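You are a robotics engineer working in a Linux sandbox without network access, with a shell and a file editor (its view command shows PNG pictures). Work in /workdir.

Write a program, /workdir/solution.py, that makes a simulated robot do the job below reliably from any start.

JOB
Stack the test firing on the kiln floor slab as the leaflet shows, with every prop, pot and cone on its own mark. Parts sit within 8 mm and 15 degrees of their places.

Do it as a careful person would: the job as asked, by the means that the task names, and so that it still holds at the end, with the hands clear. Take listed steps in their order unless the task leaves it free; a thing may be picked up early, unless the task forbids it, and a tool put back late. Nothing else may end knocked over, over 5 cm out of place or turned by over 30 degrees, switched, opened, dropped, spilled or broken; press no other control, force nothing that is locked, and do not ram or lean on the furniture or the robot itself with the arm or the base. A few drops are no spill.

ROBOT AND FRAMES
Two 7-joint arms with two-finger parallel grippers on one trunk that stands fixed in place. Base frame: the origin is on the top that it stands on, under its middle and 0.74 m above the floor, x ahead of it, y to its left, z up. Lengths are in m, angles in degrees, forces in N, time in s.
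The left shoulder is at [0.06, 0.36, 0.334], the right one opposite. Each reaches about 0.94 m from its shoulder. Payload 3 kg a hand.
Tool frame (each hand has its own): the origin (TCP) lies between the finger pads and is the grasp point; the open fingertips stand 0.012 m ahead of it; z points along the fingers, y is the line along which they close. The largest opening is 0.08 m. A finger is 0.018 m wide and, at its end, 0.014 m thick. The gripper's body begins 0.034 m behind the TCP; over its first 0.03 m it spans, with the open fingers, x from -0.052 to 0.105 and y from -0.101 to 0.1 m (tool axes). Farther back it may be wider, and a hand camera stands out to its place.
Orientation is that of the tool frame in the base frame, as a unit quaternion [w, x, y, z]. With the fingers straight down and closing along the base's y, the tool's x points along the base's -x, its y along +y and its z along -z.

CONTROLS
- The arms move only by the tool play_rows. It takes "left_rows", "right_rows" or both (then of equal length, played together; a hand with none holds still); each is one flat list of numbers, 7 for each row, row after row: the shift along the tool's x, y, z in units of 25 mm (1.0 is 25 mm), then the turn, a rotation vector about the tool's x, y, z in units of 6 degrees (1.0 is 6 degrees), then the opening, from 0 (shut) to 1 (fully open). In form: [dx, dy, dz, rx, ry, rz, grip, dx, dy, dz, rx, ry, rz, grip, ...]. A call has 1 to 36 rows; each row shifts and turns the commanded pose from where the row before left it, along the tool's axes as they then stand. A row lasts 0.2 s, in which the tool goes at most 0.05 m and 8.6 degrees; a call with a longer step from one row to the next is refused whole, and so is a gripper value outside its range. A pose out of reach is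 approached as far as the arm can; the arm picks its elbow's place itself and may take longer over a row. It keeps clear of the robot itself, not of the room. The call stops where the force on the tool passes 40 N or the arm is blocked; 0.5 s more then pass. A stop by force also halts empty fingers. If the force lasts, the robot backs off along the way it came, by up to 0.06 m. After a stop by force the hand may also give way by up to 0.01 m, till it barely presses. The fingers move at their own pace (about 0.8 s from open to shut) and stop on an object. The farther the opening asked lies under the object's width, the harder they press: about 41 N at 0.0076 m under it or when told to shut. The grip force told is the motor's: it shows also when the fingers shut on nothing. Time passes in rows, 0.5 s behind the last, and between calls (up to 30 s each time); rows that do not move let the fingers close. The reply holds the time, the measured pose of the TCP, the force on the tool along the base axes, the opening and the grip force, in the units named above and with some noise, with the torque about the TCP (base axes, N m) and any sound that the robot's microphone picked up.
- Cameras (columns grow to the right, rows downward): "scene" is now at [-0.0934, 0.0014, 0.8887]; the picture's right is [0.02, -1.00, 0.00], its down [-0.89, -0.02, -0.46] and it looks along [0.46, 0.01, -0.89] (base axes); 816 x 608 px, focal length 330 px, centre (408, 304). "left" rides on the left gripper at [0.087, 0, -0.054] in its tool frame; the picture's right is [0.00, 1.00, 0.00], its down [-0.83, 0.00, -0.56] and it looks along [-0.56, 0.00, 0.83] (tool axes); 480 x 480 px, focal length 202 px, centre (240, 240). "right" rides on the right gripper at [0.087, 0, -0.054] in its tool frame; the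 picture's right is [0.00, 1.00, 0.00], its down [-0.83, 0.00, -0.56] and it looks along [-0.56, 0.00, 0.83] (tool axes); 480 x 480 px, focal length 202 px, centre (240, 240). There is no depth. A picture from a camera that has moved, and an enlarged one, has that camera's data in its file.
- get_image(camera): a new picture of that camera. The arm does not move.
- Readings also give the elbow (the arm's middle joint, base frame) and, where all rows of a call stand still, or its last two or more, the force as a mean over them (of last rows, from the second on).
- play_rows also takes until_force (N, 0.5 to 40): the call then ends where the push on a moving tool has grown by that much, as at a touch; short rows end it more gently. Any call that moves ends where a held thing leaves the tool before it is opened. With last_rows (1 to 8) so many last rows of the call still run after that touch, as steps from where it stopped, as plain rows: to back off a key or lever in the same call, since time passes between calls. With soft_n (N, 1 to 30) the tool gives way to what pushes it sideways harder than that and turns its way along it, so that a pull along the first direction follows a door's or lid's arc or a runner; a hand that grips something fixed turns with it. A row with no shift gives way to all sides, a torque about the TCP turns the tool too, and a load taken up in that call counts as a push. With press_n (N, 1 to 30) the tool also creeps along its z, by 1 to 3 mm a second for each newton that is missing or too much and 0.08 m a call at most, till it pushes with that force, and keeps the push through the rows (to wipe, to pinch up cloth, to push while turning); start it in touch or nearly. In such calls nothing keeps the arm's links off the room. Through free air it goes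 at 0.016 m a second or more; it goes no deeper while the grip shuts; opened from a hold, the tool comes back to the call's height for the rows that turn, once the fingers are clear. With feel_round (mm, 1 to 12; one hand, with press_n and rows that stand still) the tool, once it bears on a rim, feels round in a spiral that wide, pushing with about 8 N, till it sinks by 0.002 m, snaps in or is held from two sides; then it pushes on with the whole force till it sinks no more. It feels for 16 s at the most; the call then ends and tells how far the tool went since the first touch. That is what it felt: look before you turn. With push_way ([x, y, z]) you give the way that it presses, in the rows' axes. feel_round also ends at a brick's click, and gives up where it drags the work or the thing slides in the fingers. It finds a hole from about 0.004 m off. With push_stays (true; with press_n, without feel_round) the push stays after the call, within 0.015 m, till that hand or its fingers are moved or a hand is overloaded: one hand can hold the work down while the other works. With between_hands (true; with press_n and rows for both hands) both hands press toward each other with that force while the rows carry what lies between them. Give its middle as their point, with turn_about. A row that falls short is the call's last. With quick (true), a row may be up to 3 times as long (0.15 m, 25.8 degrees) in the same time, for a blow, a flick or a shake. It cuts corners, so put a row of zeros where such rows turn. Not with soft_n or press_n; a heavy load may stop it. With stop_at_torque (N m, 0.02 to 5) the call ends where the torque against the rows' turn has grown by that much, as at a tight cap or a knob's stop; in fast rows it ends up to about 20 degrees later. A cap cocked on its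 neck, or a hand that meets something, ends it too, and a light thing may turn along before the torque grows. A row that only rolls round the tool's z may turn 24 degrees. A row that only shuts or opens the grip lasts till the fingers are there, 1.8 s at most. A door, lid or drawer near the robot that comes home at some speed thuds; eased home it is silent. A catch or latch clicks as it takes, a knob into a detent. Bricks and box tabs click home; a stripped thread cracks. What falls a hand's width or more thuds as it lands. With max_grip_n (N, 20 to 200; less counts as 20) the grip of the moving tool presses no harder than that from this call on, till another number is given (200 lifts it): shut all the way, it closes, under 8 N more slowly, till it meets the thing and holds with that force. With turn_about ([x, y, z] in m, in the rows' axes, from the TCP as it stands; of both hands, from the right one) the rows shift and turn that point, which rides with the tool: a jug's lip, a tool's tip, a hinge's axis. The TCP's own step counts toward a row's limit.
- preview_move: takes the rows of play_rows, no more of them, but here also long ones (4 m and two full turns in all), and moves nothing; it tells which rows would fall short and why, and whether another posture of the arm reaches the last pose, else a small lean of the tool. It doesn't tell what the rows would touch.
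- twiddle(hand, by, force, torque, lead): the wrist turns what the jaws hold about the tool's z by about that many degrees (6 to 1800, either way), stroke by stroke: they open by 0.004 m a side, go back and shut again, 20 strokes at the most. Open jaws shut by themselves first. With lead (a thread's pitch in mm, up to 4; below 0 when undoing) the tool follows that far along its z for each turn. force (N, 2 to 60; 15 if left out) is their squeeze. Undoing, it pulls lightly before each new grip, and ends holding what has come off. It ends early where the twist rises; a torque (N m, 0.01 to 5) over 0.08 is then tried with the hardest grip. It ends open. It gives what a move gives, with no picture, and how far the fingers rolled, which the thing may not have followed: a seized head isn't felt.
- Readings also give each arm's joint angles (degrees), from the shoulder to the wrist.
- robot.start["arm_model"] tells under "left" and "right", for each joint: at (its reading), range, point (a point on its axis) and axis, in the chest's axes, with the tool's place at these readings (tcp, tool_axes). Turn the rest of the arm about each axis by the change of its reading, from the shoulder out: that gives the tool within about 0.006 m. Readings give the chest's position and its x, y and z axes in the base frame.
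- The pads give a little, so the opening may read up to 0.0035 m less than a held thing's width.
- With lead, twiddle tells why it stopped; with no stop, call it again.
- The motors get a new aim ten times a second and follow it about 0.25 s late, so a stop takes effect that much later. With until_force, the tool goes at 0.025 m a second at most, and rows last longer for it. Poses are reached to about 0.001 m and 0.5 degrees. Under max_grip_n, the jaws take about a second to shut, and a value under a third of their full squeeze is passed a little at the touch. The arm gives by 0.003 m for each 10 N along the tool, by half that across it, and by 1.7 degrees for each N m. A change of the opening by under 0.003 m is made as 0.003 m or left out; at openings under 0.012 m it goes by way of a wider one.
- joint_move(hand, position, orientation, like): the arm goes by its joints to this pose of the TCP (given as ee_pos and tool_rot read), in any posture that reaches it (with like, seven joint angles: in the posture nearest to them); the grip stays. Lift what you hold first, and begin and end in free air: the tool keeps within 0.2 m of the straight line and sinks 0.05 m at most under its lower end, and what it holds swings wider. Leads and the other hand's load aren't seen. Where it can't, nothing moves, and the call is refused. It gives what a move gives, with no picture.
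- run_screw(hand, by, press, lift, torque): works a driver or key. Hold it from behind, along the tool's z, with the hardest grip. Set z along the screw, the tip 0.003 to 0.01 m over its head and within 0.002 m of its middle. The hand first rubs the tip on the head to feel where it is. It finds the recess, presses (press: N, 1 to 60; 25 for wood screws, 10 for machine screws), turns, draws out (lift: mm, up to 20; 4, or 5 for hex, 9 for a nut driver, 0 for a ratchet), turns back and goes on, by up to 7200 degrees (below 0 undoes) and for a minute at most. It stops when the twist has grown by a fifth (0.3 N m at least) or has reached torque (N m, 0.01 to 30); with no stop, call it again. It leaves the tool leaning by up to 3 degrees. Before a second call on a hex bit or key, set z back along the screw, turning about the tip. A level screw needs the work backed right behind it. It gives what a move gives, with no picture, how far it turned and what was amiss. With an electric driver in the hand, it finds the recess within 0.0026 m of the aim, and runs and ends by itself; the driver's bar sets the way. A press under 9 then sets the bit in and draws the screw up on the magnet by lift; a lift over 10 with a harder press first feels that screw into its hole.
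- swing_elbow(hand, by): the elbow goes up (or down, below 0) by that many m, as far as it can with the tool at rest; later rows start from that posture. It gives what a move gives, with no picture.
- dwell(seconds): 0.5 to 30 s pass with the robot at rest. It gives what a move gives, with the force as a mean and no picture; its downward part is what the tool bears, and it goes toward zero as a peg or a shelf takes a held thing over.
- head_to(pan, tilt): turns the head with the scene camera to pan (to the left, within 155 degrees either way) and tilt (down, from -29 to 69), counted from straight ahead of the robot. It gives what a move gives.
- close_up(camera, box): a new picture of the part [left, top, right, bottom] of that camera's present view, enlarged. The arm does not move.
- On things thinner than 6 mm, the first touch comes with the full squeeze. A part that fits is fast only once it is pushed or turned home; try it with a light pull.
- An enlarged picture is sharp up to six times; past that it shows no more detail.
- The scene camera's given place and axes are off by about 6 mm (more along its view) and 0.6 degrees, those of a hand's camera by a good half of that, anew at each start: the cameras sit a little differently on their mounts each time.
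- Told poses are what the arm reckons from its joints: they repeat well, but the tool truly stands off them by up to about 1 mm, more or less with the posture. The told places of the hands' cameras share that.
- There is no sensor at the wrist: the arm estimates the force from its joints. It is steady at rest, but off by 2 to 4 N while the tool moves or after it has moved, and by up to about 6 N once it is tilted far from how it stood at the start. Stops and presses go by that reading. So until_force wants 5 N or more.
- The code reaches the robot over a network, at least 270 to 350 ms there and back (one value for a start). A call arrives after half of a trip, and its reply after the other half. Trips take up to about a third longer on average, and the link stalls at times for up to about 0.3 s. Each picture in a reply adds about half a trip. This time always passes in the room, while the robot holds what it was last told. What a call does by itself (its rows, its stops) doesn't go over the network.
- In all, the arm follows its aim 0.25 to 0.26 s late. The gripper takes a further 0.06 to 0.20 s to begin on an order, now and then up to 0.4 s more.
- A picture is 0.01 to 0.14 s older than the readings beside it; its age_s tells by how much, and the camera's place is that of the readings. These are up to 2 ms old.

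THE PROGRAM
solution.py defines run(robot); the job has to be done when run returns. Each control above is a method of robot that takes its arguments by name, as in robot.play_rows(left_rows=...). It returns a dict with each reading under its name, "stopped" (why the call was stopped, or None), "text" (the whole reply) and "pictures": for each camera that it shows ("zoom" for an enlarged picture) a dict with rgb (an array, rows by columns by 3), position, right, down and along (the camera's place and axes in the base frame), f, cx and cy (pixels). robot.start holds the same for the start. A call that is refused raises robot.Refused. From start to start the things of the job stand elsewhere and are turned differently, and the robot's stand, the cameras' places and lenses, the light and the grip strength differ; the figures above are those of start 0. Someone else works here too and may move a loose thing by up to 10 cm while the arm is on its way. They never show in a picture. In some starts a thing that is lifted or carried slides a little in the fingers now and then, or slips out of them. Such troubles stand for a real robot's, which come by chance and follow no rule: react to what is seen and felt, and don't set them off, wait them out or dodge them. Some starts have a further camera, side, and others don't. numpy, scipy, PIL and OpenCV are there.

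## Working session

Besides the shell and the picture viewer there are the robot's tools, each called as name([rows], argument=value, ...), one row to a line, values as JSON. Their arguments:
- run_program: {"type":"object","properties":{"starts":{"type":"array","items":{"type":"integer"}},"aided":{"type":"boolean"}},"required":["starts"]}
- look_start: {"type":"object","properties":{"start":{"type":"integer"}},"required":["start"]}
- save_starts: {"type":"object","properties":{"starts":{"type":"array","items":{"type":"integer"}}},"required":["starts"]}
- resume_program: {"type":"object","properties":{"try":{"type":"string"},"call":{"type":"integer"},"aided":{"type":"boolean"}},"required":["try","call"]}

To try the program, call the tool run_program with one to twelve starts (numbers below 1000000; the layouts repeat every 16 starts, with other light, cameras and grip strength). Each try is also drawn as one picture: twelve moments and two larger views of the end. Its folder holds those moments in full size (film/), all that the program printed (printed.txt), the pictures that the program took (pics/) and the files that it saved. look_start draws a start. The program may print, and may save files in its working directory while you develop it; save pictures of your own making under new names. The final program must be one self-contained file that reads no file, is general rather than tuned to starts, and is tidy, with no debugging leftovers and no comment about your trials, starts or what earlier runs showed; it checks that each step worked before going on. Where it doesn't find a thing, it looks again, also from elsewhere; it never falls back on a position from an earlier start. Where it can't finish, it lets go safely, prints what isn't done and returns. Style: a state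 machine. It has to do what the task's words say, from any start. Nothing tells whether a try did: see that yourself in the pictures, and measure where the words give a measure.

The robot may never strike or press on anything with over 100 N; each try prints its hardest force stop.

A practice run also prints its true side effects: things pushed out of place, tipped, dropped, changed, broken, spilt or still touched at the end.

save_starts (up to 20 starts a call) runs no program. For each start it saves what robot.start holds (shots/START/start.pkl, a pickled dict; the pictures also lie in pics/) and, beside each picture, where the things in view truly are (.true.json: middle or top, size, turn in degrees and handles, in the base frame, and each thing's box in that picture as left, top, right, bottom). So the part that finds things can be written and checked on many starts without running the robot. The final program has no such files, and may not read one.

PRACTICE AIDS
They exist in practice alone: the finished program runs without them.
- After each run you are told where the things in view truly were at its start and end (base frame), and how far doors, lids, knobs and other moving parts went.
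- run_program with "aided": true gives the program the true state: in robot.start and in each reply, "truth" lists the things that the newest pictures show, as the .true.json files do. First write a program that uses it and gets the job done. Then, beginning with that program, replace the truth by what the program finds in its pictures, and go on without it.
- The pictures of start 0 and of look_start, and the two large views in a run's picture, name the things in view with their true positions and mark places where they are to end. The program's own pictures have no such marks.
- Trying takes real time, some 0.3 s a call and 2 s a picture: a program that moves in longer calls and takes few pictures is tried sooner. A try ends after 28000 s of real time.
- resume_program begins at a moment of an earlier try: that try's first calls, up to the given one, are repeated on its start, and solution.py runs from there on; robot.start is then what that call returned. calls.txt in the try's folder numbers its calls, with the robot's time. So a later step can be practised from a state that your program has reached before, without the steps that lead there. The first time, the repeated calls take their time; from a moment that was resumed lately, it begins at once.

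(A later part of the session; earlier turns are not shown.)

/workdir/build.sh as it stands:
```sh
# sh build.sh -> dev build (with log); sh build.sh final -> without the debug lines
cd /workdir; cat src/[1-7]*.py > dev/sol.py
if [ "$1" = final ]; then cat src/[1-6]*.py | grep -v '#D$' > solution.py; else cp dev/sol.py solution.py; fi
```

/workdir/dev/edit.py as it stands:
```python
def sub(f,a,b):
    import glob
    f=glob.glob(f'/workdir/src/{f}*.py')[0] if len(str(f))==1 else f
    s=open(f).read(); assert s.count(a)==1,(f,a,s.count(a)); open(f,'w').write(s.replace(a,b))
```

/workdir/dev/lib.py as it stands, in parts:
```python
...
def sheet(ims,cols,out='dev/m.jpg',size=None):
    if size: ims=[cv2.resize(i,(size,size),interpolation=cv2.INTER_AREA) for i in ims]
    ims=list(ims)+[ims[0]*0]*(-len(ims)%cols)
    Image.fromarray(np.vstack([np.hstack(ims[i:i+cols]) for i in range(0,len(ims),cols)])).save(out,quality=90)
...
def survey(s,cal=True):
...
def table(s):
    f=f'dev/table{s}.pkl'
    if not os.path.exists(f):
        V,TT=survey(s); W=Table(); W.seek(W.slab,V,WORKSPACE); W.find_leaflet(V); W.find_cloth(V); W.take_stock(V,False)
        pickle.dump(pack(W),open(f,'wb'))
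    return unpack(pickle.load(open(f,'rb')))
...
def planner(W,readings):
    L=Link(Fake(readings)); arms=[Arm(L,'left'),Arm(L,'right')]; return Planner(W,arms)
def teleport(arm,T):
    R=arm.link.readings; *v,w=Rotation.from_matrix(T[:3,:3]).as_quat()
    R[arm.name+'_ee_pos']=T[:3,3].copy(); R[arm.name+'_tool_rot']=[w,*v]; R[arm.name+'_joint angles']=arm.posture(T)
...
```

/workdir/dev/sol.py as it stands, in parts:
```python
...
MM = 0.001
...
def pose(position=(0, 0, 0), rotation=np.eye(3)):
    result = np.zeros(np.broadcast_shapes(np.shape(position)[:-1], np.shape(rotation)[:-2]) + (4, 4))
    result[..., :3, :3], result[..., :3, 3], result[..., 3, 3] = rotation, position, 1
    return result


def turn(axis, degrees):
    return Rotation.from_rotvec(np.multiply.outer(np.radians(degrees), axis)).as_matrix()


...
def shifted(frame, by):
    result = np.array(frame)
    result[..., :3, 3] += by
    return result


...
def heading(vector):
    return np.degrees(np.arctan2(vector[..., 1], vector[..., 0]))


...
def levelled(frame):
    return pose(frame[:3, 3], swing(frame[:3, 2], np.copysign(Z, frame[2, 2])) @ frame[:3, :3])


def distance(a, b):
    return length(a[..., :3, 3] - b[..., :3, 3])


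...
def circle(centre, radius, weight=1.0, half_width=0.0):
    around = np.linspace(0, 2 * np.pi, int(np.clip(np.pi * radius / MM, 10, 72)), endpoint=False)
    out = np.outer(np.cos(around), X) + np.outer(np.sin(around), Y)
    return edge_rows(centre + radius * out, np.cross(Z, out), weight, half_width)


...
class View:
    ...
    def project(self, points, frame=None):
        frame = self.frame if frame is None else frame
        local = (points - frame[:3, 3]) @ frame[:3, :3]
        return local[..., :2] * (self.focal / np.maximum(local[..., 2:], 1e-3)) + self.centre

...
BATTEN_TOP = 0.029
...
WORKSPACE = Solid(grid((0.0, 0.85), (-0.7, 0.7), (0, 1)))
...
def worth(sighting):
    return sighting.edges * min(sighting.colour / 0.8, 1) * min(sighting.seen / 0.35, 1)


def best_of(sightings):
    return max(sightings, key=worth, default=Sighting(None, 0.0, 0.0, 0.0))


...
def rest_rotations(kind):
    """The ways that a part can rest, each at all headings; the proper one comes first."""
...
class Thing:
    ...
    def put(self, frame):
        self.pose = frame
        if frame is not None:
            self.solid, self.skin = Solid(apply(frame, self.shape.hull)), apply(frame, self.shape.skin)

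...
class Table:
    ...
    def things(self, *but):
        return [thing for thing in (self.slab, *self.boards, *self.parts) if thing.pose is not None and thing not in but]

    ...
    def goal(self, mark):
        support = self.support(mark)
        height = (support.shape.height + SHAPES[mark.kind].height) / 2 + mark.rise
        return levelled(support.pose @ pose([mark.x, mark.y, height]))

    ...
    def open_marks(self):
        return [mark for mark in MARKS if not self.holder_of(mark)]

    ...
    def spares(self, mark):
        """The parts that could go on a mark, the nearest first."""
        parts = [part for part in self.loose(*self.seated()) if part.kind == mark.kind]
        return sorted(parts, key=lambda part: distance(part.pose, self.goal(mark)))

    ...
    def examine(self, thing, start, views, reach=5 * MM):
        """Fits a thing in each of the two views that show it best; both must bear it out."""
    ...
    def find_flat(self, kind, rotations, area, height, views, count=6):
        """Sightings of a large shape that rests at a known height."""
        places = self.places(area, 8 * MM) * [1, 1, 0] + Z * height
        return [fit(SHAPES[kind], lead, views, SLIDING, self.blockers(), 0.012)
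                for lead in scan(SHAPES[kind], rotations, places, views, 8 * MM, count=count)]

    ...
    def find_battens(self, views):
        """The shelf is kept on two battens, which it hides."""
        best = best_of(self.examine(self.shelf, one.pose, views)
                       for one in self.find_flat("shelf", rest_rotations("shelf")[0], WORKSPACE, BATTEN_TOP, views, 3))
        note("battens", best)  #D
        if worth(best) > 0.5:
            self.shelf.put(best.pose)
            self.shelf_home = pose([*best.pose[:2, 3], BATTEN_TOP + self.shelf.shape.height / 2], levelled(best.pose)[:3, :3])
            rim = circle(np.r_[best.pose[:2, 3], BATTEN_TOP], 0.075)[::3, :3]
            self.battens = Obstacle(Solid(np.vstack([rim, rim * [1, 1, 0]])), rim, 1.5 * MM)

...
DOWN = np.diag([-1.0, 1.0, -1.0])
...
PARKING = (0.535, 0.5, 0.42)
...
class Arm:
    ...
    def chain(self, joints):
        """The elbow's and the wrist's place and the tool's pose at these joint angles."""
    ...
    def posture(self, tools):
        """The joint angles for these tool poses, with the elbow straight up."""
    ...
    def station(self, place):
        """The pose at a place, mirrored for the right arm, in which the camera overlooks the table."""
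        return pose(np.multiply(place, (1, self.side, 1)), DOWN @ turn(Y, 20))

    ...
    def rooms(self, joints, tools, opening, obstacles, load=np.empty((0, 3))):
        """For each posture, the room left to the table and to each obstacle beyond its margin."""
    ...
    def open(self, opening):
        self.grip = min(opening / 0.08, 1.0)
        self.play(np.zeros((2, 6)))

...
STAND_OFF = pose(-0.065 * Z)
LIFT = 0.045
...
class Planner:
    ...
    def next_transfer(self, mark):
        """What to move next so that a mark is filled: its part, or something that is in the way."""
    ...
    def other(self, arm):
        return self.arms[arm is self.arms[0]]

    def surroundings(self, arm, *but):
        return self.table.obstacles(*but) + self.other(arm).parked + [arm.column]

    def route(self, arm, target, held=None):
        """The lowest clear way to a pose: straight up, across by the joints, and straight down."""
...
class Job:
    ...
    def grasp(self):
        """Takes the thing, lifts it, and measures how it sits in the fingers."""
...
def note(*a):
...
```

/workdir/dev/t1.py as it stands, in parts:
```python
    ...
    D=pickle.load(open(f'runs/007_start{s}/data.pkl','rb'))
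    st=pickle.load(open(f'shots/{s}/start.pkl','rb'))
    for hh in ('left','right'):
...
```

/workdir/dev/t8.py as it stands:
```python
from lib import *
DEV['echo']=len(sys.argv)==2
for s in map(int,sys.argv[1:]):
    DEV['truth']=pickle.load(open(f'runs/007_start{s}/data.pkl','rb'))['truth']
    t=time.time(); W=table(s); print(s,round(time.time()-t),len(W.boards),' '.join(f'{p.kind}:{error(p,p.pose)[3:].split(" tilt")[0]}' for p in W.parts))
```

```bash
cd /workdir && python3 - <<'EOF'
import sys; sys.path.insert(0,'dev')
from edit import sub
sub(3,'''        best = best_of(self.examine(self.shelf, one.pose, views)
                       for one in self.find_flat("shelf", rest_rotations("shelf")[0], WORKSPACE, BATTEN_TOP, views, 3))
        note("battens", best)  #D
        if worth(best) > 0.5:
            self.shelf.put(best.pose)
            self.shelf_home = pose([*best.pose[:2, 3], BATTEN_TOP + self.shelf.shape.height / 2], levelled(best.pose)[:3, :3])
''','''        best = best_of(self.examine(self.shelf, one.pose, views)
                       for one in self.find_flat("shelf", rest_rotations("shelf")[0], WORKSPACE, BATTEN_TOP, views, 3))
        note("battens", best)  #D
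        if worth(best) > 0.5:
            self.shelf_home = pose([*best.pose[:2, 3], BATTEN_TOP + self.shelf.shape.height / 2], levelled(best.pose)[:3, :3])
            self.shelf.put(self.shelf_home)
''')
EOF
sh build.sh; rm dev/table9.pkl; (python3 dev/t8.py 0 1 4 5 6 & python3 dev/t8.py 7 9 10 13 14; wait)
cat > dev/t9.py <<'EOF'
from lib import *
for s in map(int,sys.argv[1:]):
    W=table(s); P=planner(W,pickle.load(open(f'shots/{s}/start.pkl','rb')))
    for a in P.arms: teleport(a,a.station(PARKING))
    print('start',s)
    for k in range(30):
        if not W.open_marks(): break
        t=time.time(); m=W.open_marks()[0]; w=P.next_transfer(m); t1=time.time()-t
        if w is None: print('  NO PLAN',m.kind,round(t1,1)); W.spares(m)[0].put(W.goal(m)); continue
        teleport(P.other(w.arm),P.other(w.arm).station(PARKING)); w.arm.link.readings[w.arm.name+'_width']=w.grip.opening
        try:
            r1=P.route(w.arm,w.thing.pose@w.grasp@STAND_OFF)
            w.thing.put(shifted(w.thing.pose,LIFT*Z)); teleport(w.arm,w.thing.pose@w.grasp)
            r2=P.route(w.arm,shifted(w.goal@w.grasp,LIFT*Z),w.thing); rr=f'{r1.start[2,3]:.2f} {r2.start[2,3]:.2f}'
        except Setback as e: rr='NOROUTE'
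        print('  ',fmt(w),rr,round(t1,1),round(time.time()-t-t1,1))
        w.thing.put(w.goal); teleport(w.arm,w.goal@w.grasp@STAND_OFF)
EOF
python3 dev/t9.py 0 9
```

```text
7 38 2 shelf:[-0.8 -1.0 0.0] holder:[-1.3 0.1 -0.0] blue:[-0.4 0.4 -0.0] green:[-0.8 -1.0 -0.5] red:[-0.2 -1.1 1.3] yellow:[1.4 -0.2 1.9] teal:[-1.3 -0.4 -0.0] pink:[0.3 0.3 -0.0] white:[-0.0 0.3 -0.0] prop:[-0.5 -2.3 0.0] prop:[0.5 -1.9 -0.0] prop:[0.8 -1.9 -0.0]
9 33 2 shelf:[0.5 0.6 0.0] holder:[-0.8 -1.3 -0.4] blue:[-0.3 -0.6 -0.0] green:[-0.2 -2.0 1.1] red:[-0.1 1.9 -0.0] yellow:[-0.7 0.0 2.0] teal:[-0.2 -0.5 -0.0] pink:[-0.7 -0.6 -0.0] white:[-0.5 -0.4 -0.0] prop:[0.8 2.2 -0.0] prop:[-0.7 1.9 -0.0] prop:[2.5 2.2 -0.0]
10 39 2 shelf:[0.0 -0.6 0.0] holder:[1.4 0.8 -0.0] blue:[-1.0 0.9 0.0] green:[-1.5 1.1 -0.5] red:[-1.5 1.6 -0.0] yellow:[0.2 -2.0 -0.0] teal:[-1.0 1.2 0.0] pink:[-1.3 1.4 0.0] white:[0.2 0.4 0.0] prop:[1.6 -0.4 -0.0] prop:[1.2 2.2 -0.0] prop:[1.3 -0.1 0.0]
13 40 2 shelf:[-1.1 -0.8 0.0] holder:[3.2 -1.1 0.0] blue:[4.3 0.8 -0.0] green:[4.2 -0.5 0.4] red:[-0.7 -0.6 0.0] yellow:[2.4 0.7 -0.0] teal:[3.6 -1.9 0.3] pink:[3.8 -2.4 0.0] white:[3.5 -1.8 0.0] prop:[-1.5 -0.4 -0.0] prop:[-1.1 -0.3 -0.0] prop:[3.7 0.1 0.0]
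14 36 2 shelf:[-3.0 0.9 0.0] holder:[1.4 -0.1 -0.0] blue:[1.5 -0.0 0.0] green:[2.6 1.1 -0.5] red:[1.5 0.3 0.0] yellow:[2.2 1.4 0.0] teal:[3.1 -2.2 0.0] pink:[2.9 -1.9 0.0] white:[1.6 1.0 0.0] prop:[-1.6 0.1 -0.0] prop:[-0.5 -1.2 -0.0] prop:[1.9 -0.3 0.0]
0 45 2 shelf:[-0.3 -3.3 0.0] holder:[-0.7 0.4 -0.0] blue:[1.1 -0.3 -0.0] green:[1.8 0.4 -0.5] red:[1.7 -0.1 0.0] yellow:[2.0 -0.7 -0.0] teal:[-1.2 -0.2 0.3] pink:[0.8 -0.0 -0.0] white:[0.2 1.3 -0.0] prop:[2.1 -0.3 0.0] prop:[1.0 -0.3 -0.0] prop:[-1.0 -1.0 -0.0]
1 37 2 shelf:[-0.6 -1.4 0.0] holder:[-0.2 -1.4 -0.0] blue:[1.9 0.9 -0.0] green:[0.3 -0.6 -0.5] red:[-0.0 -1.5 -0.0] yellow:[0.5 0.3 -0.0] teal:[2.0 -0.6 -0.0] pink:[1.4 0.7 -0.0] white:[0.6 0.6 -0.0] prop:[1.3 0.3 0.0] prop:[0.0 -1.3 -0.0] prop:[-0.1 -1.3 0.0]
4 38 2 shelf:[-0.7 2.7 0.0] holder:[0.5 0.3 -0.0] blue:[1.1 0.7 -0.0] green:[2.1 -0.3 1.0] red:[1.8 -0.2 0.7] yellow:[1.3 1.0 0.0] teal:[0.9 -0.4 0.3] pink:[2.2 0.7 0.0] white:[1.7 0.6 0.0] prop:[0.6 -0.2 0.0] prop:[0.6 0.3 0.0] prop:[0.4 -0.2 0.0]
5 36 2 shelf:[1.0 2.1 0.0] holder:[2.2 0.9 -0.0] blue:[2.1 1.0 -0.0] green:[0.7 1.3 -0.5] red:[2.2 0.7 0.0] yellow:[1.0 0.6 2.0] teal:[2.9 0.5 -0.0] pink:[2.1 0.4 -0.0] white:[1.4 1.7 -0.0] prop:[2.2 0.1 0.0] prop:[1.5 0.5 -0.0] prop:[1.8 0.5 0.0]
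6 40 2 shelf:[-0.5 -1.7 0.0] holder:[-2.4 -0.2 -0.0] blue:[-2.0 0.8 -0.0] green:[-0.8 0.8 -0.5] red:[-1.8 -0.1 0.3] yellow:[-2.1 0.7 -0.0] teal:[-2.3 0.4 -0.0] pink:[-2.1 2.8 -0.0] white:[-1.6 2.5 -0.0] prop:[-0.1 -0.7 -0.0] prop:[-0.8 -1.1 -0.0] prop:[-0.9 -0.7 1.0]
start 0
   <right blue cost 0.3 pitch 0 at [0.0 0.0 5.0] open 43 goal (374.4 140.0 38.0 yaw-75 tilt0.0) MARK> 0.42 0.07 1.2 0.0
   <left green cost 0.8 pitch 15 at [0.0 0.0 0.5] open 44 goal (311.2 70.4 41.5 yaw-15 tilt0.0) MARK> 0.42 0.12 0.3 0.0
   <right prop cost 0.7 pitch 0 at [0.0 0.0 13.0] open 38 goal (321.3 124.7 48.0 yaw-60 tilt0.0) MARK> 0.42 0.12 0.6 0.0
   <right prop cost 0.4 pitch 15 at [0.0 0.0 13.0] open 38 goal (416.1 104.2 48.0 yaw105 tilt0.0) MARK> 0.13 0.09 0.4 0.0
   <left prop cost 0.4 pitch 0 at [0.0 0.0 13.0] open 38 goal (350.9 32.4 48.0 yaw75 tilt0.0) MARK> 0.42 0.10 0.4 0.0
   <left shelf cost 0.3 pitch 0 at [40.3 -23.3 -3.3] open 69 goal (362.8 87.1 82.0 yaw-42 tilt0.0) MARK> 0.13 0.08 0.5 0.1
   <left holder cost 2.8 pitch 0 at [0.0 0.0 6.5] open 38 goal (396.8 56.2 94.0 yaw-42 tilt0.0) MARK> 0.15 0.07 0.1 0.0
   <left teal cost 1.2 pitch 0 at [0.0 0.0 -3.0] open 22 goal (417.0 78.4 119.0 yaw-15 tilt0.0) MARK> 0.17 0.08 0.6 0.0
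   <left white cost 1.5 pitch 0 at [0.0 0.0 -3.0] open 22 goal (396.8 56.2 119.0 yaw165 tilt0.0) MARK> 0.18 0.21 0.3 0.1
   <left pink cost 1.4 pitch 0 at [-0.0 -0.0 -3.0] open 22 goal (376.7 34.0 119.0 yaw-15 tilt0.0) MARK> 0.18 0.21 0.4 0.1
   <right yellow cost 0.2 pitch 0 at [0.0 0.0 0.0] open 44 goal (371.8 135.7 107.0 yaw-75 tilt0.0) MARK> 0.42 0.21 0.7 0.1
   <left red cost 0.4 pitch 15 at [0.0 0.0 13.0] open 48 goal (315.3 73.5 105.0 yaw15 tilt0.0) MARK> 0.42 0.21 0.4 0.1
start 9
   <right blue cost 0.2 pitch 0 at [0.0 0.0 5.0] open 43 goal (421.4 66.8 38.0 yaw60 tilt0.0) MARK> 0.42 0.08 0.7 0.0
   <left green cost 2.5 pitch -30 at [-4.0 -0.0 0.5] open 44 goal (531.4 288.7 32.5 yaw-62 tilt0.0) spot> 0.42 0.07 1.7 0.0
   <left green cost 0.8 pitch 0 at [-0.0 0.0 -4.8] open 44 goal (434.2 -26.3 41.5 yaw-32 tilt0.0) MARK> 0.12 0.12 0.4 0.0
   <right prop cost 0.2 pitch 0 at [0.0 0.0 13.0] open 38 goal (399.1 16.3 48.0 yaw60 tilt0.0) MARK> 0.42 0.15 0.4 0.0
   <right prop cost 0.1 pitch 0 at [0.0 0.0 13.0] open 38 goal (475.6 75.8 48.0 yaw-0 tilt0.0) MARK> 0.13 0.09 0.3 0.0
   <right prop cost 0.1 pitch 0 at [0.0 0.0 13.0] open 38 goal (488.9 -20.3 48.0 yaw150 tilt0.0) MARK> 0.13 0.09 0.2 0.0
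   <left shelf cost 0.2 pitch 0 at [40.3 23.2 -3.3] open 69 goal (454.5 23.9 82.0 yaw8 tilt0.0) MARK> 0.42 0.08 0.4 0.0
   <left holder cost 4.1 pitch 0 at [0.0 0.0 6.5] open 38 goal (500.1 30.2 94.0 yaw8 tilt0.0) MARK> 0.15 0.12 0.1 0.0
   <left teal cost 1.2 pitch 0 at [0.0 -0.0 -3.0] open 22 goal (496.0 59.9 119.0 yaw105 tilt0.0) MARK> 0.17 0.08 0.6 0.0
   <left white cost 1.4 pitch 0 at [0.0 -0.0 -3.0] open 22 goal (500.1 30.2 119.0 yaw-165 tilt0.0) MARK> 0.18 0.21 0.3 0.1
   <left pink cost 1.5 pitch 0 at [0.0 -0.0 -3.0] open 22 goal (504.2 0.5 119.0 yaw-30 tilt0.0) MARK> 0.18 0.21 0.4 0.1
   <left yellow cost 0.6 pitch 0 at [-4.0 -0.0 0.0] open 44 goal (611.1 249.5 26.0 yaw86 tilt90.0@176) spot> 0.18 0.07 2.3 0.0
   <right yellow cost 3.3 pitch -30 at [-4.0 -0.0 5.0] open 44 goal (611.1 249.5 30.0 yaw-4 tilt0.0) spot> 0.42 0.12 1.8 0.0
   <left yellow cost 0.2 pitch 0 at [0.0 0.0 0.0] open 44 goal (423.0 62.0 107.0 yaw-4 tilt0.0) MARK> 0.42 0.18 0.5 0.0
   <left red cost 0.2 pitch 0 at [0.0 0.0 13.0] open 48 goal (434.5 -21.3 105.0 yaw0 tilt0.0) MARK> 0.18 0.21 0.9 0.1
```

```bash
cd /workdir && python3 - <<'EOF'
import sys; sys.path.insert(0,'dev')
from edit import sub
sub(5,'0.4 * rank + (above','1.2 * rank + (above')
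sub(5,'abs(y) / 30 + (z != 3.7))','abs(y) / 30 + 2 * (z != 3.7))')
EOF
sh build.sh; (python3 dev/t9.py 1 4 5 6 > /tmp/a.txt & python3 dev/t9.py 7 10 13 14 > /tmp/b.txt; wait); cat /tmp/a.txt /tmp/b.txt | grep -Ev 'cost [012]\.[0-9] pitch (0|15|-15) .*MARK> 0'
```

```text
start 1
  NO PLAN green 0.5
start 4
   <left green cost 2.5 pitch -30 at [-4.0 0.0 -4.8] open 44 goal (531.2 294.3 32.5 yaw-83 tilt0.0) spot> 0.42 0.07 1.4 0.0
   <left red cost 4.2 pitch 45 at [-4.0 -0.0 13.0] open 48 goal (590.0 313.9 26.4 yaw-120 tilt81.0@-119) spot> 0.42 0.12 2.8 0.0
   <left red cost 1.2 pitch -15 at [0.0 0.0 13.0] open 48 goal (590.0 313.9 28.0 yaw-119 tilt0.0) spot> 0.12 0.12 0.9 0.0
start 5
   <left holder cost 4.8 pitch 15 at [0.0 15.0 6.5] open 38 goal (515.5 -6.4 94.0 yaw-11 tilt0.0) MARK> 0.15 0.15 0.2 0.0
   <left yellow cost 0.6 pitch 0 at [-4.0 -0.0 0.0] open 44 goal (610.7 241.3 26.0 yaw87 tilt90.0@177) spot> 0.18 0.07 2.6 0.0
   <right yellow cost 3.6 pitch -38 at [-4.0 -0.0 0.0] open 44 goal (571.6 280.8 30.0 yaw-4 tilt0.0) spot> 0.42 0.12 1.7 0.0
start 6
   <right prop cost 3.1 pitch 38 at [-4.0 -0.0 13.0] open 38 goal (569.8 -281.0 39.0 yaw63 tilt0.0) spot> 0.13 0.15 1.5 0.0
   <left holder cost 5.8 pitch 0 at [0.0 32.0 3.7] open 38 goal (515.2 -32.2 94.0 yaw-6 tilt0.0) MARK> 0.15 0.12 0.2 0.0
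start 7
  NO PLAN yellow 0.3
   <left red cost 0.8 pitch -15 at [0.0 0.0 13.0] open 48 goal (553.2 303.3 28.0 yaw-62 tilt0.0) spot> 0.18 0.12 1.2 0.0
start 10
  NO PLAN yellow 0.6
start 13
   <left green cost 2.9 pitch 30 at [-4.0 -0.0 -4.8] open 44 goal (533.5 182.4 26.2 yaw-1 tilt90.0@89) spot> 0.11 0.07 3.1 0.0
   <left green cost 6.0 pitch -30 at [-4.0 -0.0 0.5] open 44 goal (533.5 182.4 32.5 yaw89 tilt0.0) spot> 0.12 0.12 2.2 0.0
start 14
   <left holder cost 4.5 pitch 15 at [0.0 0.0 6.5] open 38 goal (505.4 -7.5 94.0 yaw-6 tilt0.0) MARK> 0.15 0.12 0.1 0.0
```

```bash
cd /workdir && cat > dev/plot.py <<'EOF'
from lib import *
def plot(W,extra=(),px=700):
    im=np.full((int(.9*px),int(1.4*px),3),255,np.uint8)
    uv=lambda p:np.c_[(.7-p[:,1])*px,(.85-p[:,0])*px].astype(np.int32)
    def poly(P,c,f=False):
        h=cv2.convexHull(uv(P)); (cv2.fillConvexPoly(im,h,c) if f else cv2.polylines(im,[h],True,c,1,cv2.LINE_AA))
    C=dict(slab=(150,150,150),shelf=(90,90,90),holder=(0,0,0),board=(200,170,100),prop=(140,100,50),blue=(0,0,255),green=(0,160,0),red=(255,0,0),yellow=(220,200,0),teal=(0,160,160),pink=(255,120,160),white=(180,180,255))
    for t in W.things(): poly(t.solid.corners,C[t.kind],t.shape.round)
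    for o in (W.leaflet,W.cloth):
        if o: poly(o.solid.corners,(255,128,0))
    for s in (1,-1): poly(circle(np.array([.06,.36*s,0]),.085)[:,:3],(0,0,0))
    for P in extra: poly(P,(255,0,255))
    return im
if __name__=='__main__':
    sheet([plot(table(int(s))) for s in sys.argv[1:]],2)
EOF
python3 dev/plot.py 1 7 10 13
```

```text
(no output)
```

View /workdir/dev/m.jpg

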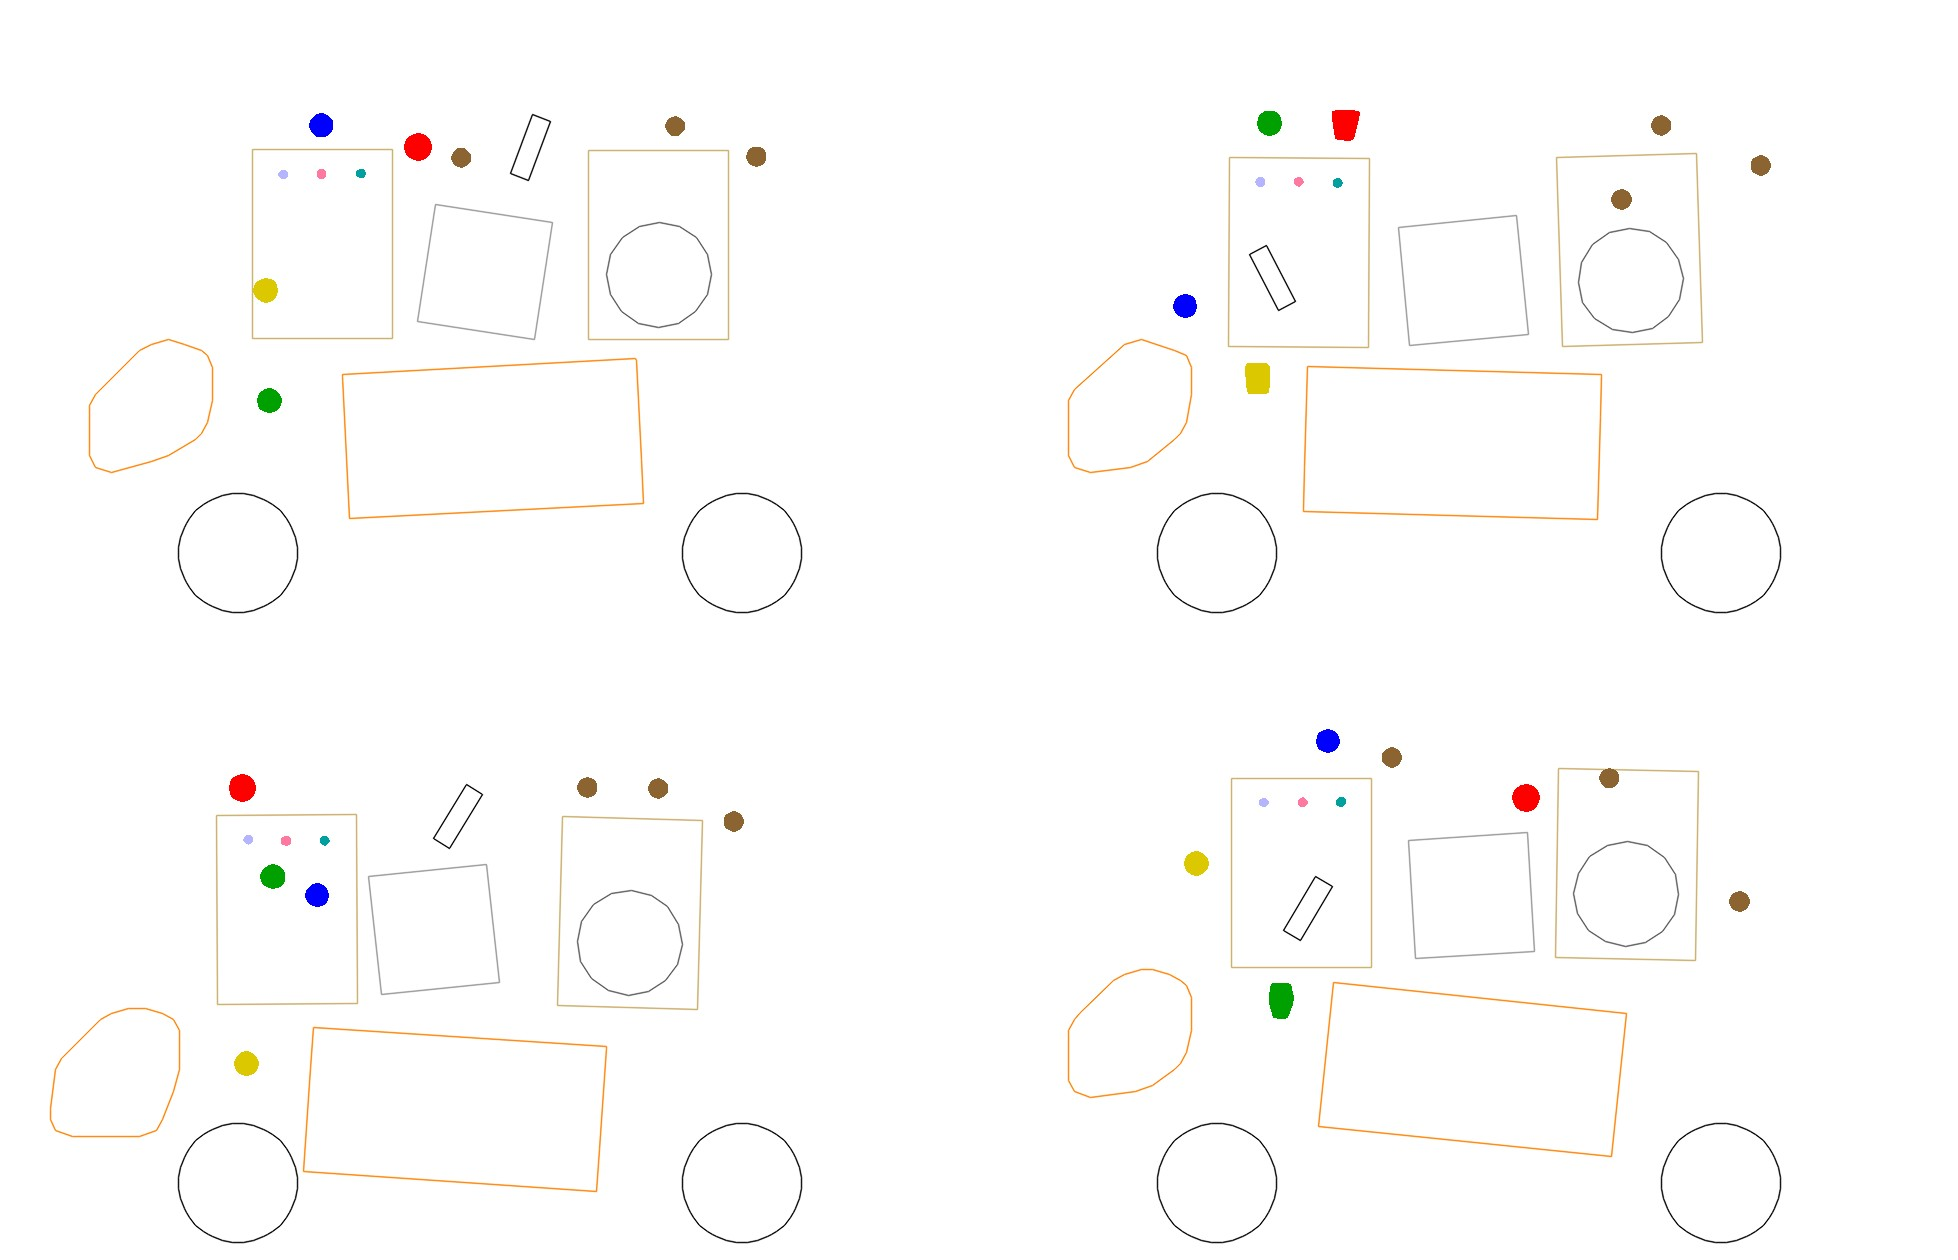

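```bash
cd /workdir && cat > dev/t10.py <<'EOF'
from lib import *
for s,k in ((1,'green'),(7,'yellow'),(10,'yellow')):
    W=table(s); P=planner(W,pickle.load(open(f'shots/{s}/start.pkl','rb'))); a=P.arms[0]
    th=[p for p in W.parts if p.kind==k][0]; print(s,fmt(th.pose))
    yaw=heading(th.pose[:3,3]-a.shoulder) if s!=7 else 0
    for pitch in (0,15,30,38,45,52,60):
        T=pose(th.pose[:3,3]+[0,0,.003],turn(Z,yaw)@DOWN@turn(Y,pitch))
        out=[]
        for F in (T,T@STAND_OFF,shifted(T,2*LIFT*Z)):
            q=a.posture(F); out.append(f'{np.round(q[[1,3,4,5]]).astype(int)} {distance(a.chain(q)[2],F)*1000:.0f}')
        r=a.rooms(a.posture(T)[None],T[None],.044,P.surroundings(a,th))[0]
        print('  ',pitch,*out,[(i-len(r),round(x*1000)) for i,x in enumerate(r) if x<.012])
print([ (j['range']) for j in [{'range':r} for r in P.arms[0].link.readings['arm_model']['left']['range']]])
EOF
python3 dev/t10.py
```

```text
1 (277.3 315.4 23.5 yaw-0 tilt0.0)
   0 [ 19 154   0   7] 176 [-18 187   0  11] 0 [-30 188   0  22] 0 [(-8, -6), (-7, -12), (-1, 4)]
   15 [  8 175   0  13] 0 [-10 175   0  31] 0 [-21 178   0  39] 0 [(-23, 11), (-8, -8), (-7, -10), (-1, -19)]
   30 [ 11 165   0  34] 0 [  1 162   0  47] 0 [-11 168   0  53] 0 [(-23, 10), (-8, -8), (-7, -9)]
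   38 [ 15 160   0  43] 0 [  8 154   0  56] 0 [ -5 162   0  61] 0 [(-23, 10), (-8, -9), (-7, -9)]
   45 [ 19 155   0  52] 0 [ 14 148   0  63] 0 [  0 157   0  67] 0 [(-23, 10), (-8, -9), (-7, -10)]
   52 [ 23 150   0  60] 0 [ 20 142   0  70] 0 [  6 153   0  73] 0 [(-23, 11), (-8, -10), (-7, -10)]
   60 [ 28 144   0  68] 0 [ 27 135   0  78] 0 [ 12 148   0  81] 0 [(-23, 2), (-20, 3), (-15, -1), (-8, -10), (-7, -10)]
7 (309.4 301.8 16.9 yaw1 tilt92.7@-177)
   0 [ 23 147   0   9] 176 [-10 181   0   9] 0 [-19 182   0  17] 0 [(-23, 6), (-8, -15), (-7, -1)]
   15 [ 12 169  15  15] 0 [ -4 169   6  30] 0 [-13 172   5  36] 0 [(-23, 5), (-8, -15), (-7, -1), (-1, 3)]
   30 [ 15 159  10  36] 0 [  6 156   6  48] 0 [ -5 162   6  52] 0 [(-23, 4), (-8, 5), (-7, -3)]
   38 [ 19 154   9  46] 0 [ 12 149   6  57] 0 [  1 156   7  61] 0 [(-23, 3), (-8, 9), (-7, -3)]
   45 [ 22 149   8  54] 0 [ 18 142   6  64] 0 [  6 152   7  68] 0 [(-23, 4), (-20, 5), (-7, -4)]
   52 [ 26 144   8  62] 0 [ 24 136   6  72] 0 [ 11 147   7  74] 0 [(-23, 4), (-20, -4), (-18, 7), (-17, 7), (-7, -2)]
   60 [ 31 138   8  71] 0 [ 31 129   6  80] 0 [ 16 142   7  82] 0 [(-23, -5), (-20, -5), (-18, 0), (-17, -4), (-7, -1)]
10 (230.2 348.0 21.0 yaw-0 tilt0.0)
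   0 [ 16 162   0   1] 176 [-32 197   0  15] 0 [-54 199   0  35] 0 [(-23, 10), (-8, -18), (-7, 0), (-1, -48)]
   15 [  6 183   0   6] 0 [-18 184   0  30] 0 [-34 187   0  42] 0 [(-23, 9), (-8, -18), (-7, -1), (-1, -54)]
   30 [  9 173   0  28] 0 [ -5 171   0  44] 0 [-19 177   0  53] 0 [(-23, 8), (-8, -18), (-7, -2), (-1, -13)]
   38 [ 12 168   0  38] 0 [  3 164   0  52] 0 [-12 171   0  59] 0 [(-23, 8), (-8, -18), (-7, -3), (-1, 7)]
   45 [ 16 163   0  46] 0 [  9 158   0  58] 0 [ -6 167   0  65] 0 [(-23, 8), (-8, -18), (-7, -3)]
   52 [ 20 158   0  54] 0 [ 15 151   0  65] 0 [  0 162   0  70] 0 [(-23, 8), (-20, 7), (-8, -18), (-7, -3)]
   60 [ 25 153   0  62] 0 [ 23 145   0  73] 0 [  6 157   0  77] 0 [(-23, -1), (-20, -1), (-8, -15), (-7, -3)]
[[-164.0, 164.0], [-99.0, 99.0], [-164.0, 164.0], [6.0, 174.0], [-164.0, 164.0], [-33.0, 179.0], [-209.0, 119.0]]
```

```bash
cd /workdir && cat > dev/t11.py <<'EOF'
from lib import *
import json
ims=[]
for s in (1,7,10):
    W=table(s); D=pickle.load(open(f'runs/007_start{s}/data.pkl','rb'))
    print([t for t in D['truth'] if 'shirt' in t['name'] or 'leaflet' in t['name']][:2]); print(W.cloth.solid.low,W.cloth.solid.high)
    V,_=survey(s,False)
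    for v in V[:2]:
        im=np.clip(v.picture['rgb'],0,255).astype(np.uint8).copy()
        for o in (W.cloth,W.leaflet): cv2.polylines(im,[cv2.convexHull(v.project(o.solid.corners).astype(np.int32))],True,(255,0,255),1)
        ims.append(im[:560])
sheet(ims,2)
EOF
python3 dev/t11.py
```

```text
[{'name': 'firing leaflet', 'centre': [0.229, -0.003, 0.133], 'size': [0.42, 0.193, 0.265], 'yaw': 93.0, 'tilt': 0, 'foot_top_z': [0.0, 0.265]}]
[0.17 0.4  0.  ] [0.37 0.57 0.11]
[{'name': 'firing leaflet', 'centre': [0.223, 0.023, 0.133], 'size': [0.42, 0.193, 0.265], 'yaw': 89.0, 'tilt': 0, 'foot_top_z': [0.0, 0.265]}]
[0.17 0.4  0.  ] [0.37 0.57 0.11]
[{'name': 'firing leaflet', 'centre': [0.176, 0.049, 0.133], 'size': [0.42, 0.193, 0.265], 'yaw': 88.0, 'tilt': 0, 'foot_top_z': [0.0, 0.265]}]
[0.13 0.44 0.  ] [0.31 0.63 0.11]
```

View /workdir/dev/m.jpg

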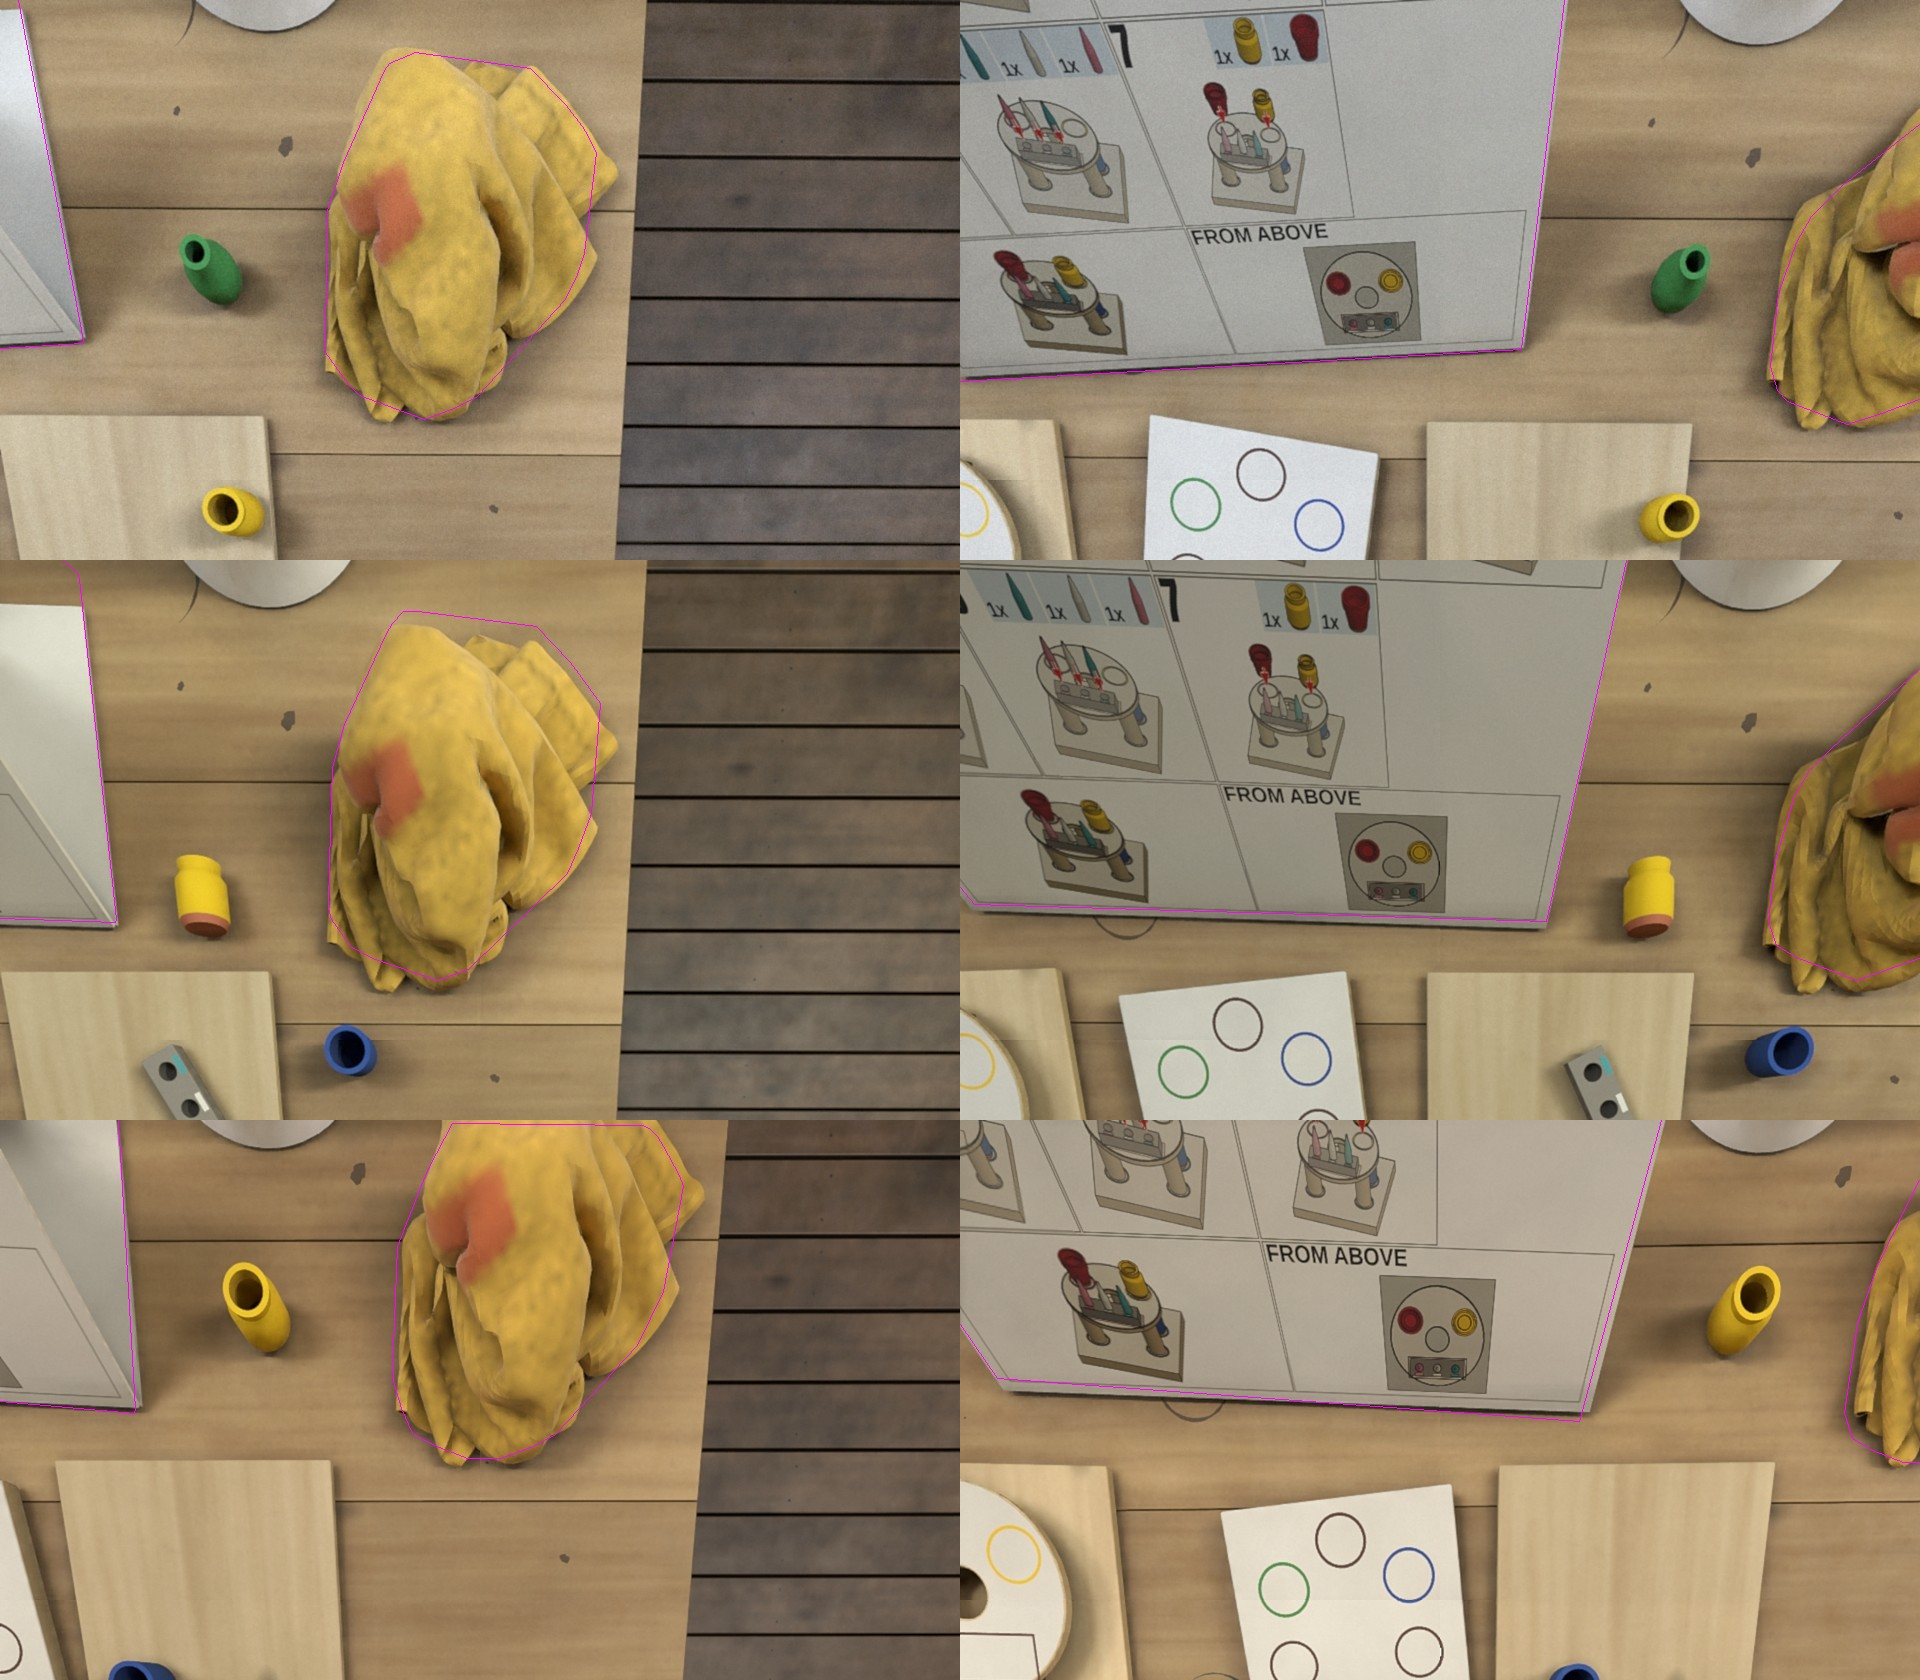

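```bash
cd /workdir && python3 - <<'EOF'
import json,glob
for s in range(16):
    for f in glob.glob(f'shots/{s}/pics/*scene*.true.json'):
        d=json.load(open(f)); d=d if isinstance(d,list) else d.get('things',d)
        print(s,[(t['centre'],t['size'],t['yaw']) for t in d if 'shirt' in t['name']])
import sys; sys.path.insert(0,'dev')
from edit import sub
sub(3,'np.arange(0.01, 0.115, 0.01))','np.arange(0.01, 0.075, 0.01))')
sub(3,'''            heap = points[(columns * largest[..., None]).ravel() > 0]
''','''            inward = cv2.distanceTransform(largest.astype(np.uint8), cv2.DIST_L2, 5) * 8 * MM
            heap = points[(columns * largest[..., None] * (inward[..., None] + 0.014)).ravel() > points[:, 2]]
''')
sub(3,'"""The heap of yellow cloth: all that stands on the table and looks like cloth from every side."""','"""The heap of yellow cloth: what looks like cloth from every side, sloping down to its rim."""')
EOF
sh build.sh; rm dev/table*.pkl; (python3 dev/t8.py 0 1 4 5 6 & python3 dev/t8.py 7 9 10 13 14; wait) >/dev/null;  (python3 dev/t9.py 1 4 5 6 > /tmp/a.txt & python3 dev/t9.py 7 10 13 14 > /tmp/b.txt; wait); cat /tmp/a.txt /tmp/b.txt | grep -Ev 'cost [012]\.[0-9] pitch (0|15|-15) .*MARK> 0'
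```

```text
start 1
  NO PLAN green 0.6
start 4
   <left green cost 2.5 pitch -30 at [-4.0 0.0 -4.8] open 44 goal (531.2 294.3 32.5 yaw-83 tilt0.0) spot> 0.42 0.07 1.3 0.0
   <left red cost 4.2 pitch 45 at [-4.0 -0.0 13.0] open 48 goal (590.0 313.9 26.4 yaw-120 tilt81.0@-119) spot> 0.42 0.12 2.1 0.0
   <left red cost 1.2 pitch -15 at [0.0 0.0 13.0] open 48 goal (590.0 313.9 28.0 yaw-119 tilt0.0) spot> 0.12 0.12 0.8 0.0
start 5
   <left holder cost 4.8 pitch 15 at [0.0 15.0 6.5] open 38 goal (515.5 -6.4 94.0 yaw-11 tilt0.0) MARK> 0.15 0.15 0.1 0.0
   <left yellow cost 0.6 pitch 0 at [-4.0 -0.0 0.0] open 44 goal (610.7 241.3 26.0 yaw87 tilt90.0@177) spot> 0.18 0.07 2.5 0.0
   <right yellow cost 3.6 pitch -38 at [-4.0 -0.0 0.0] open 44 goal (571.6 280.8 30.0 yaw-4 tilt0.0) spot> 0.42 0.12 1.6 0.0
start 6
   <right prop cost 3.1 pitch 38 at [-4.0 -0.0 13.0] open 38 goal (569.8 -281.0 39.0 yaw63 tilt0.0) spot> 0.13 0.15 1.2 0.0
   <left holder cost 5.8 pitch 0 at [0.0 32.0 3.7] open 38 goal (515.2 -32.2 94.0 yaw-6 tilt0.0) MARK> 0.15 0.12 0.1 0.0
start 7
  NO PLAN yellow 0.3
   <left red cost 0.8 pitch -15 at [0.0 0.0 13.0] open 48 goal (553.2 303.3 28.0 yaw-62 tilt0.0) spot> 0.18 0.12 0.9 0.0
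start 10
  NO PLAN yellow 0.4
start 13
   <left green cost 2.9 pitch 30 at [-4.0 -0.0 -4.8] open 44 goal (533.5 182.4 26.2 yaw-1 tilt90.0@89) spot> 0.11 0.07 2.7 0.0
   <left green cost 6.0 pitch -30 at [-4.0 -0.0 0.5] open 44 goal (533.5 182.4 32.5 yaw89 tilt0.0) spot> 0.12 0.12 1.9 0.0
start 14
   <left holder cost 4.5 pitch 15 at [0.0 0.0 6.5] open 38 goal (505.4 -7.5 94.0 yaw-6 tilt0.0) MARK> 0.15 0.12 0.1 0.0Traceback (most recent call last):
  File "<stdin>", line 5, in <module>
KeyError: 'size'
```

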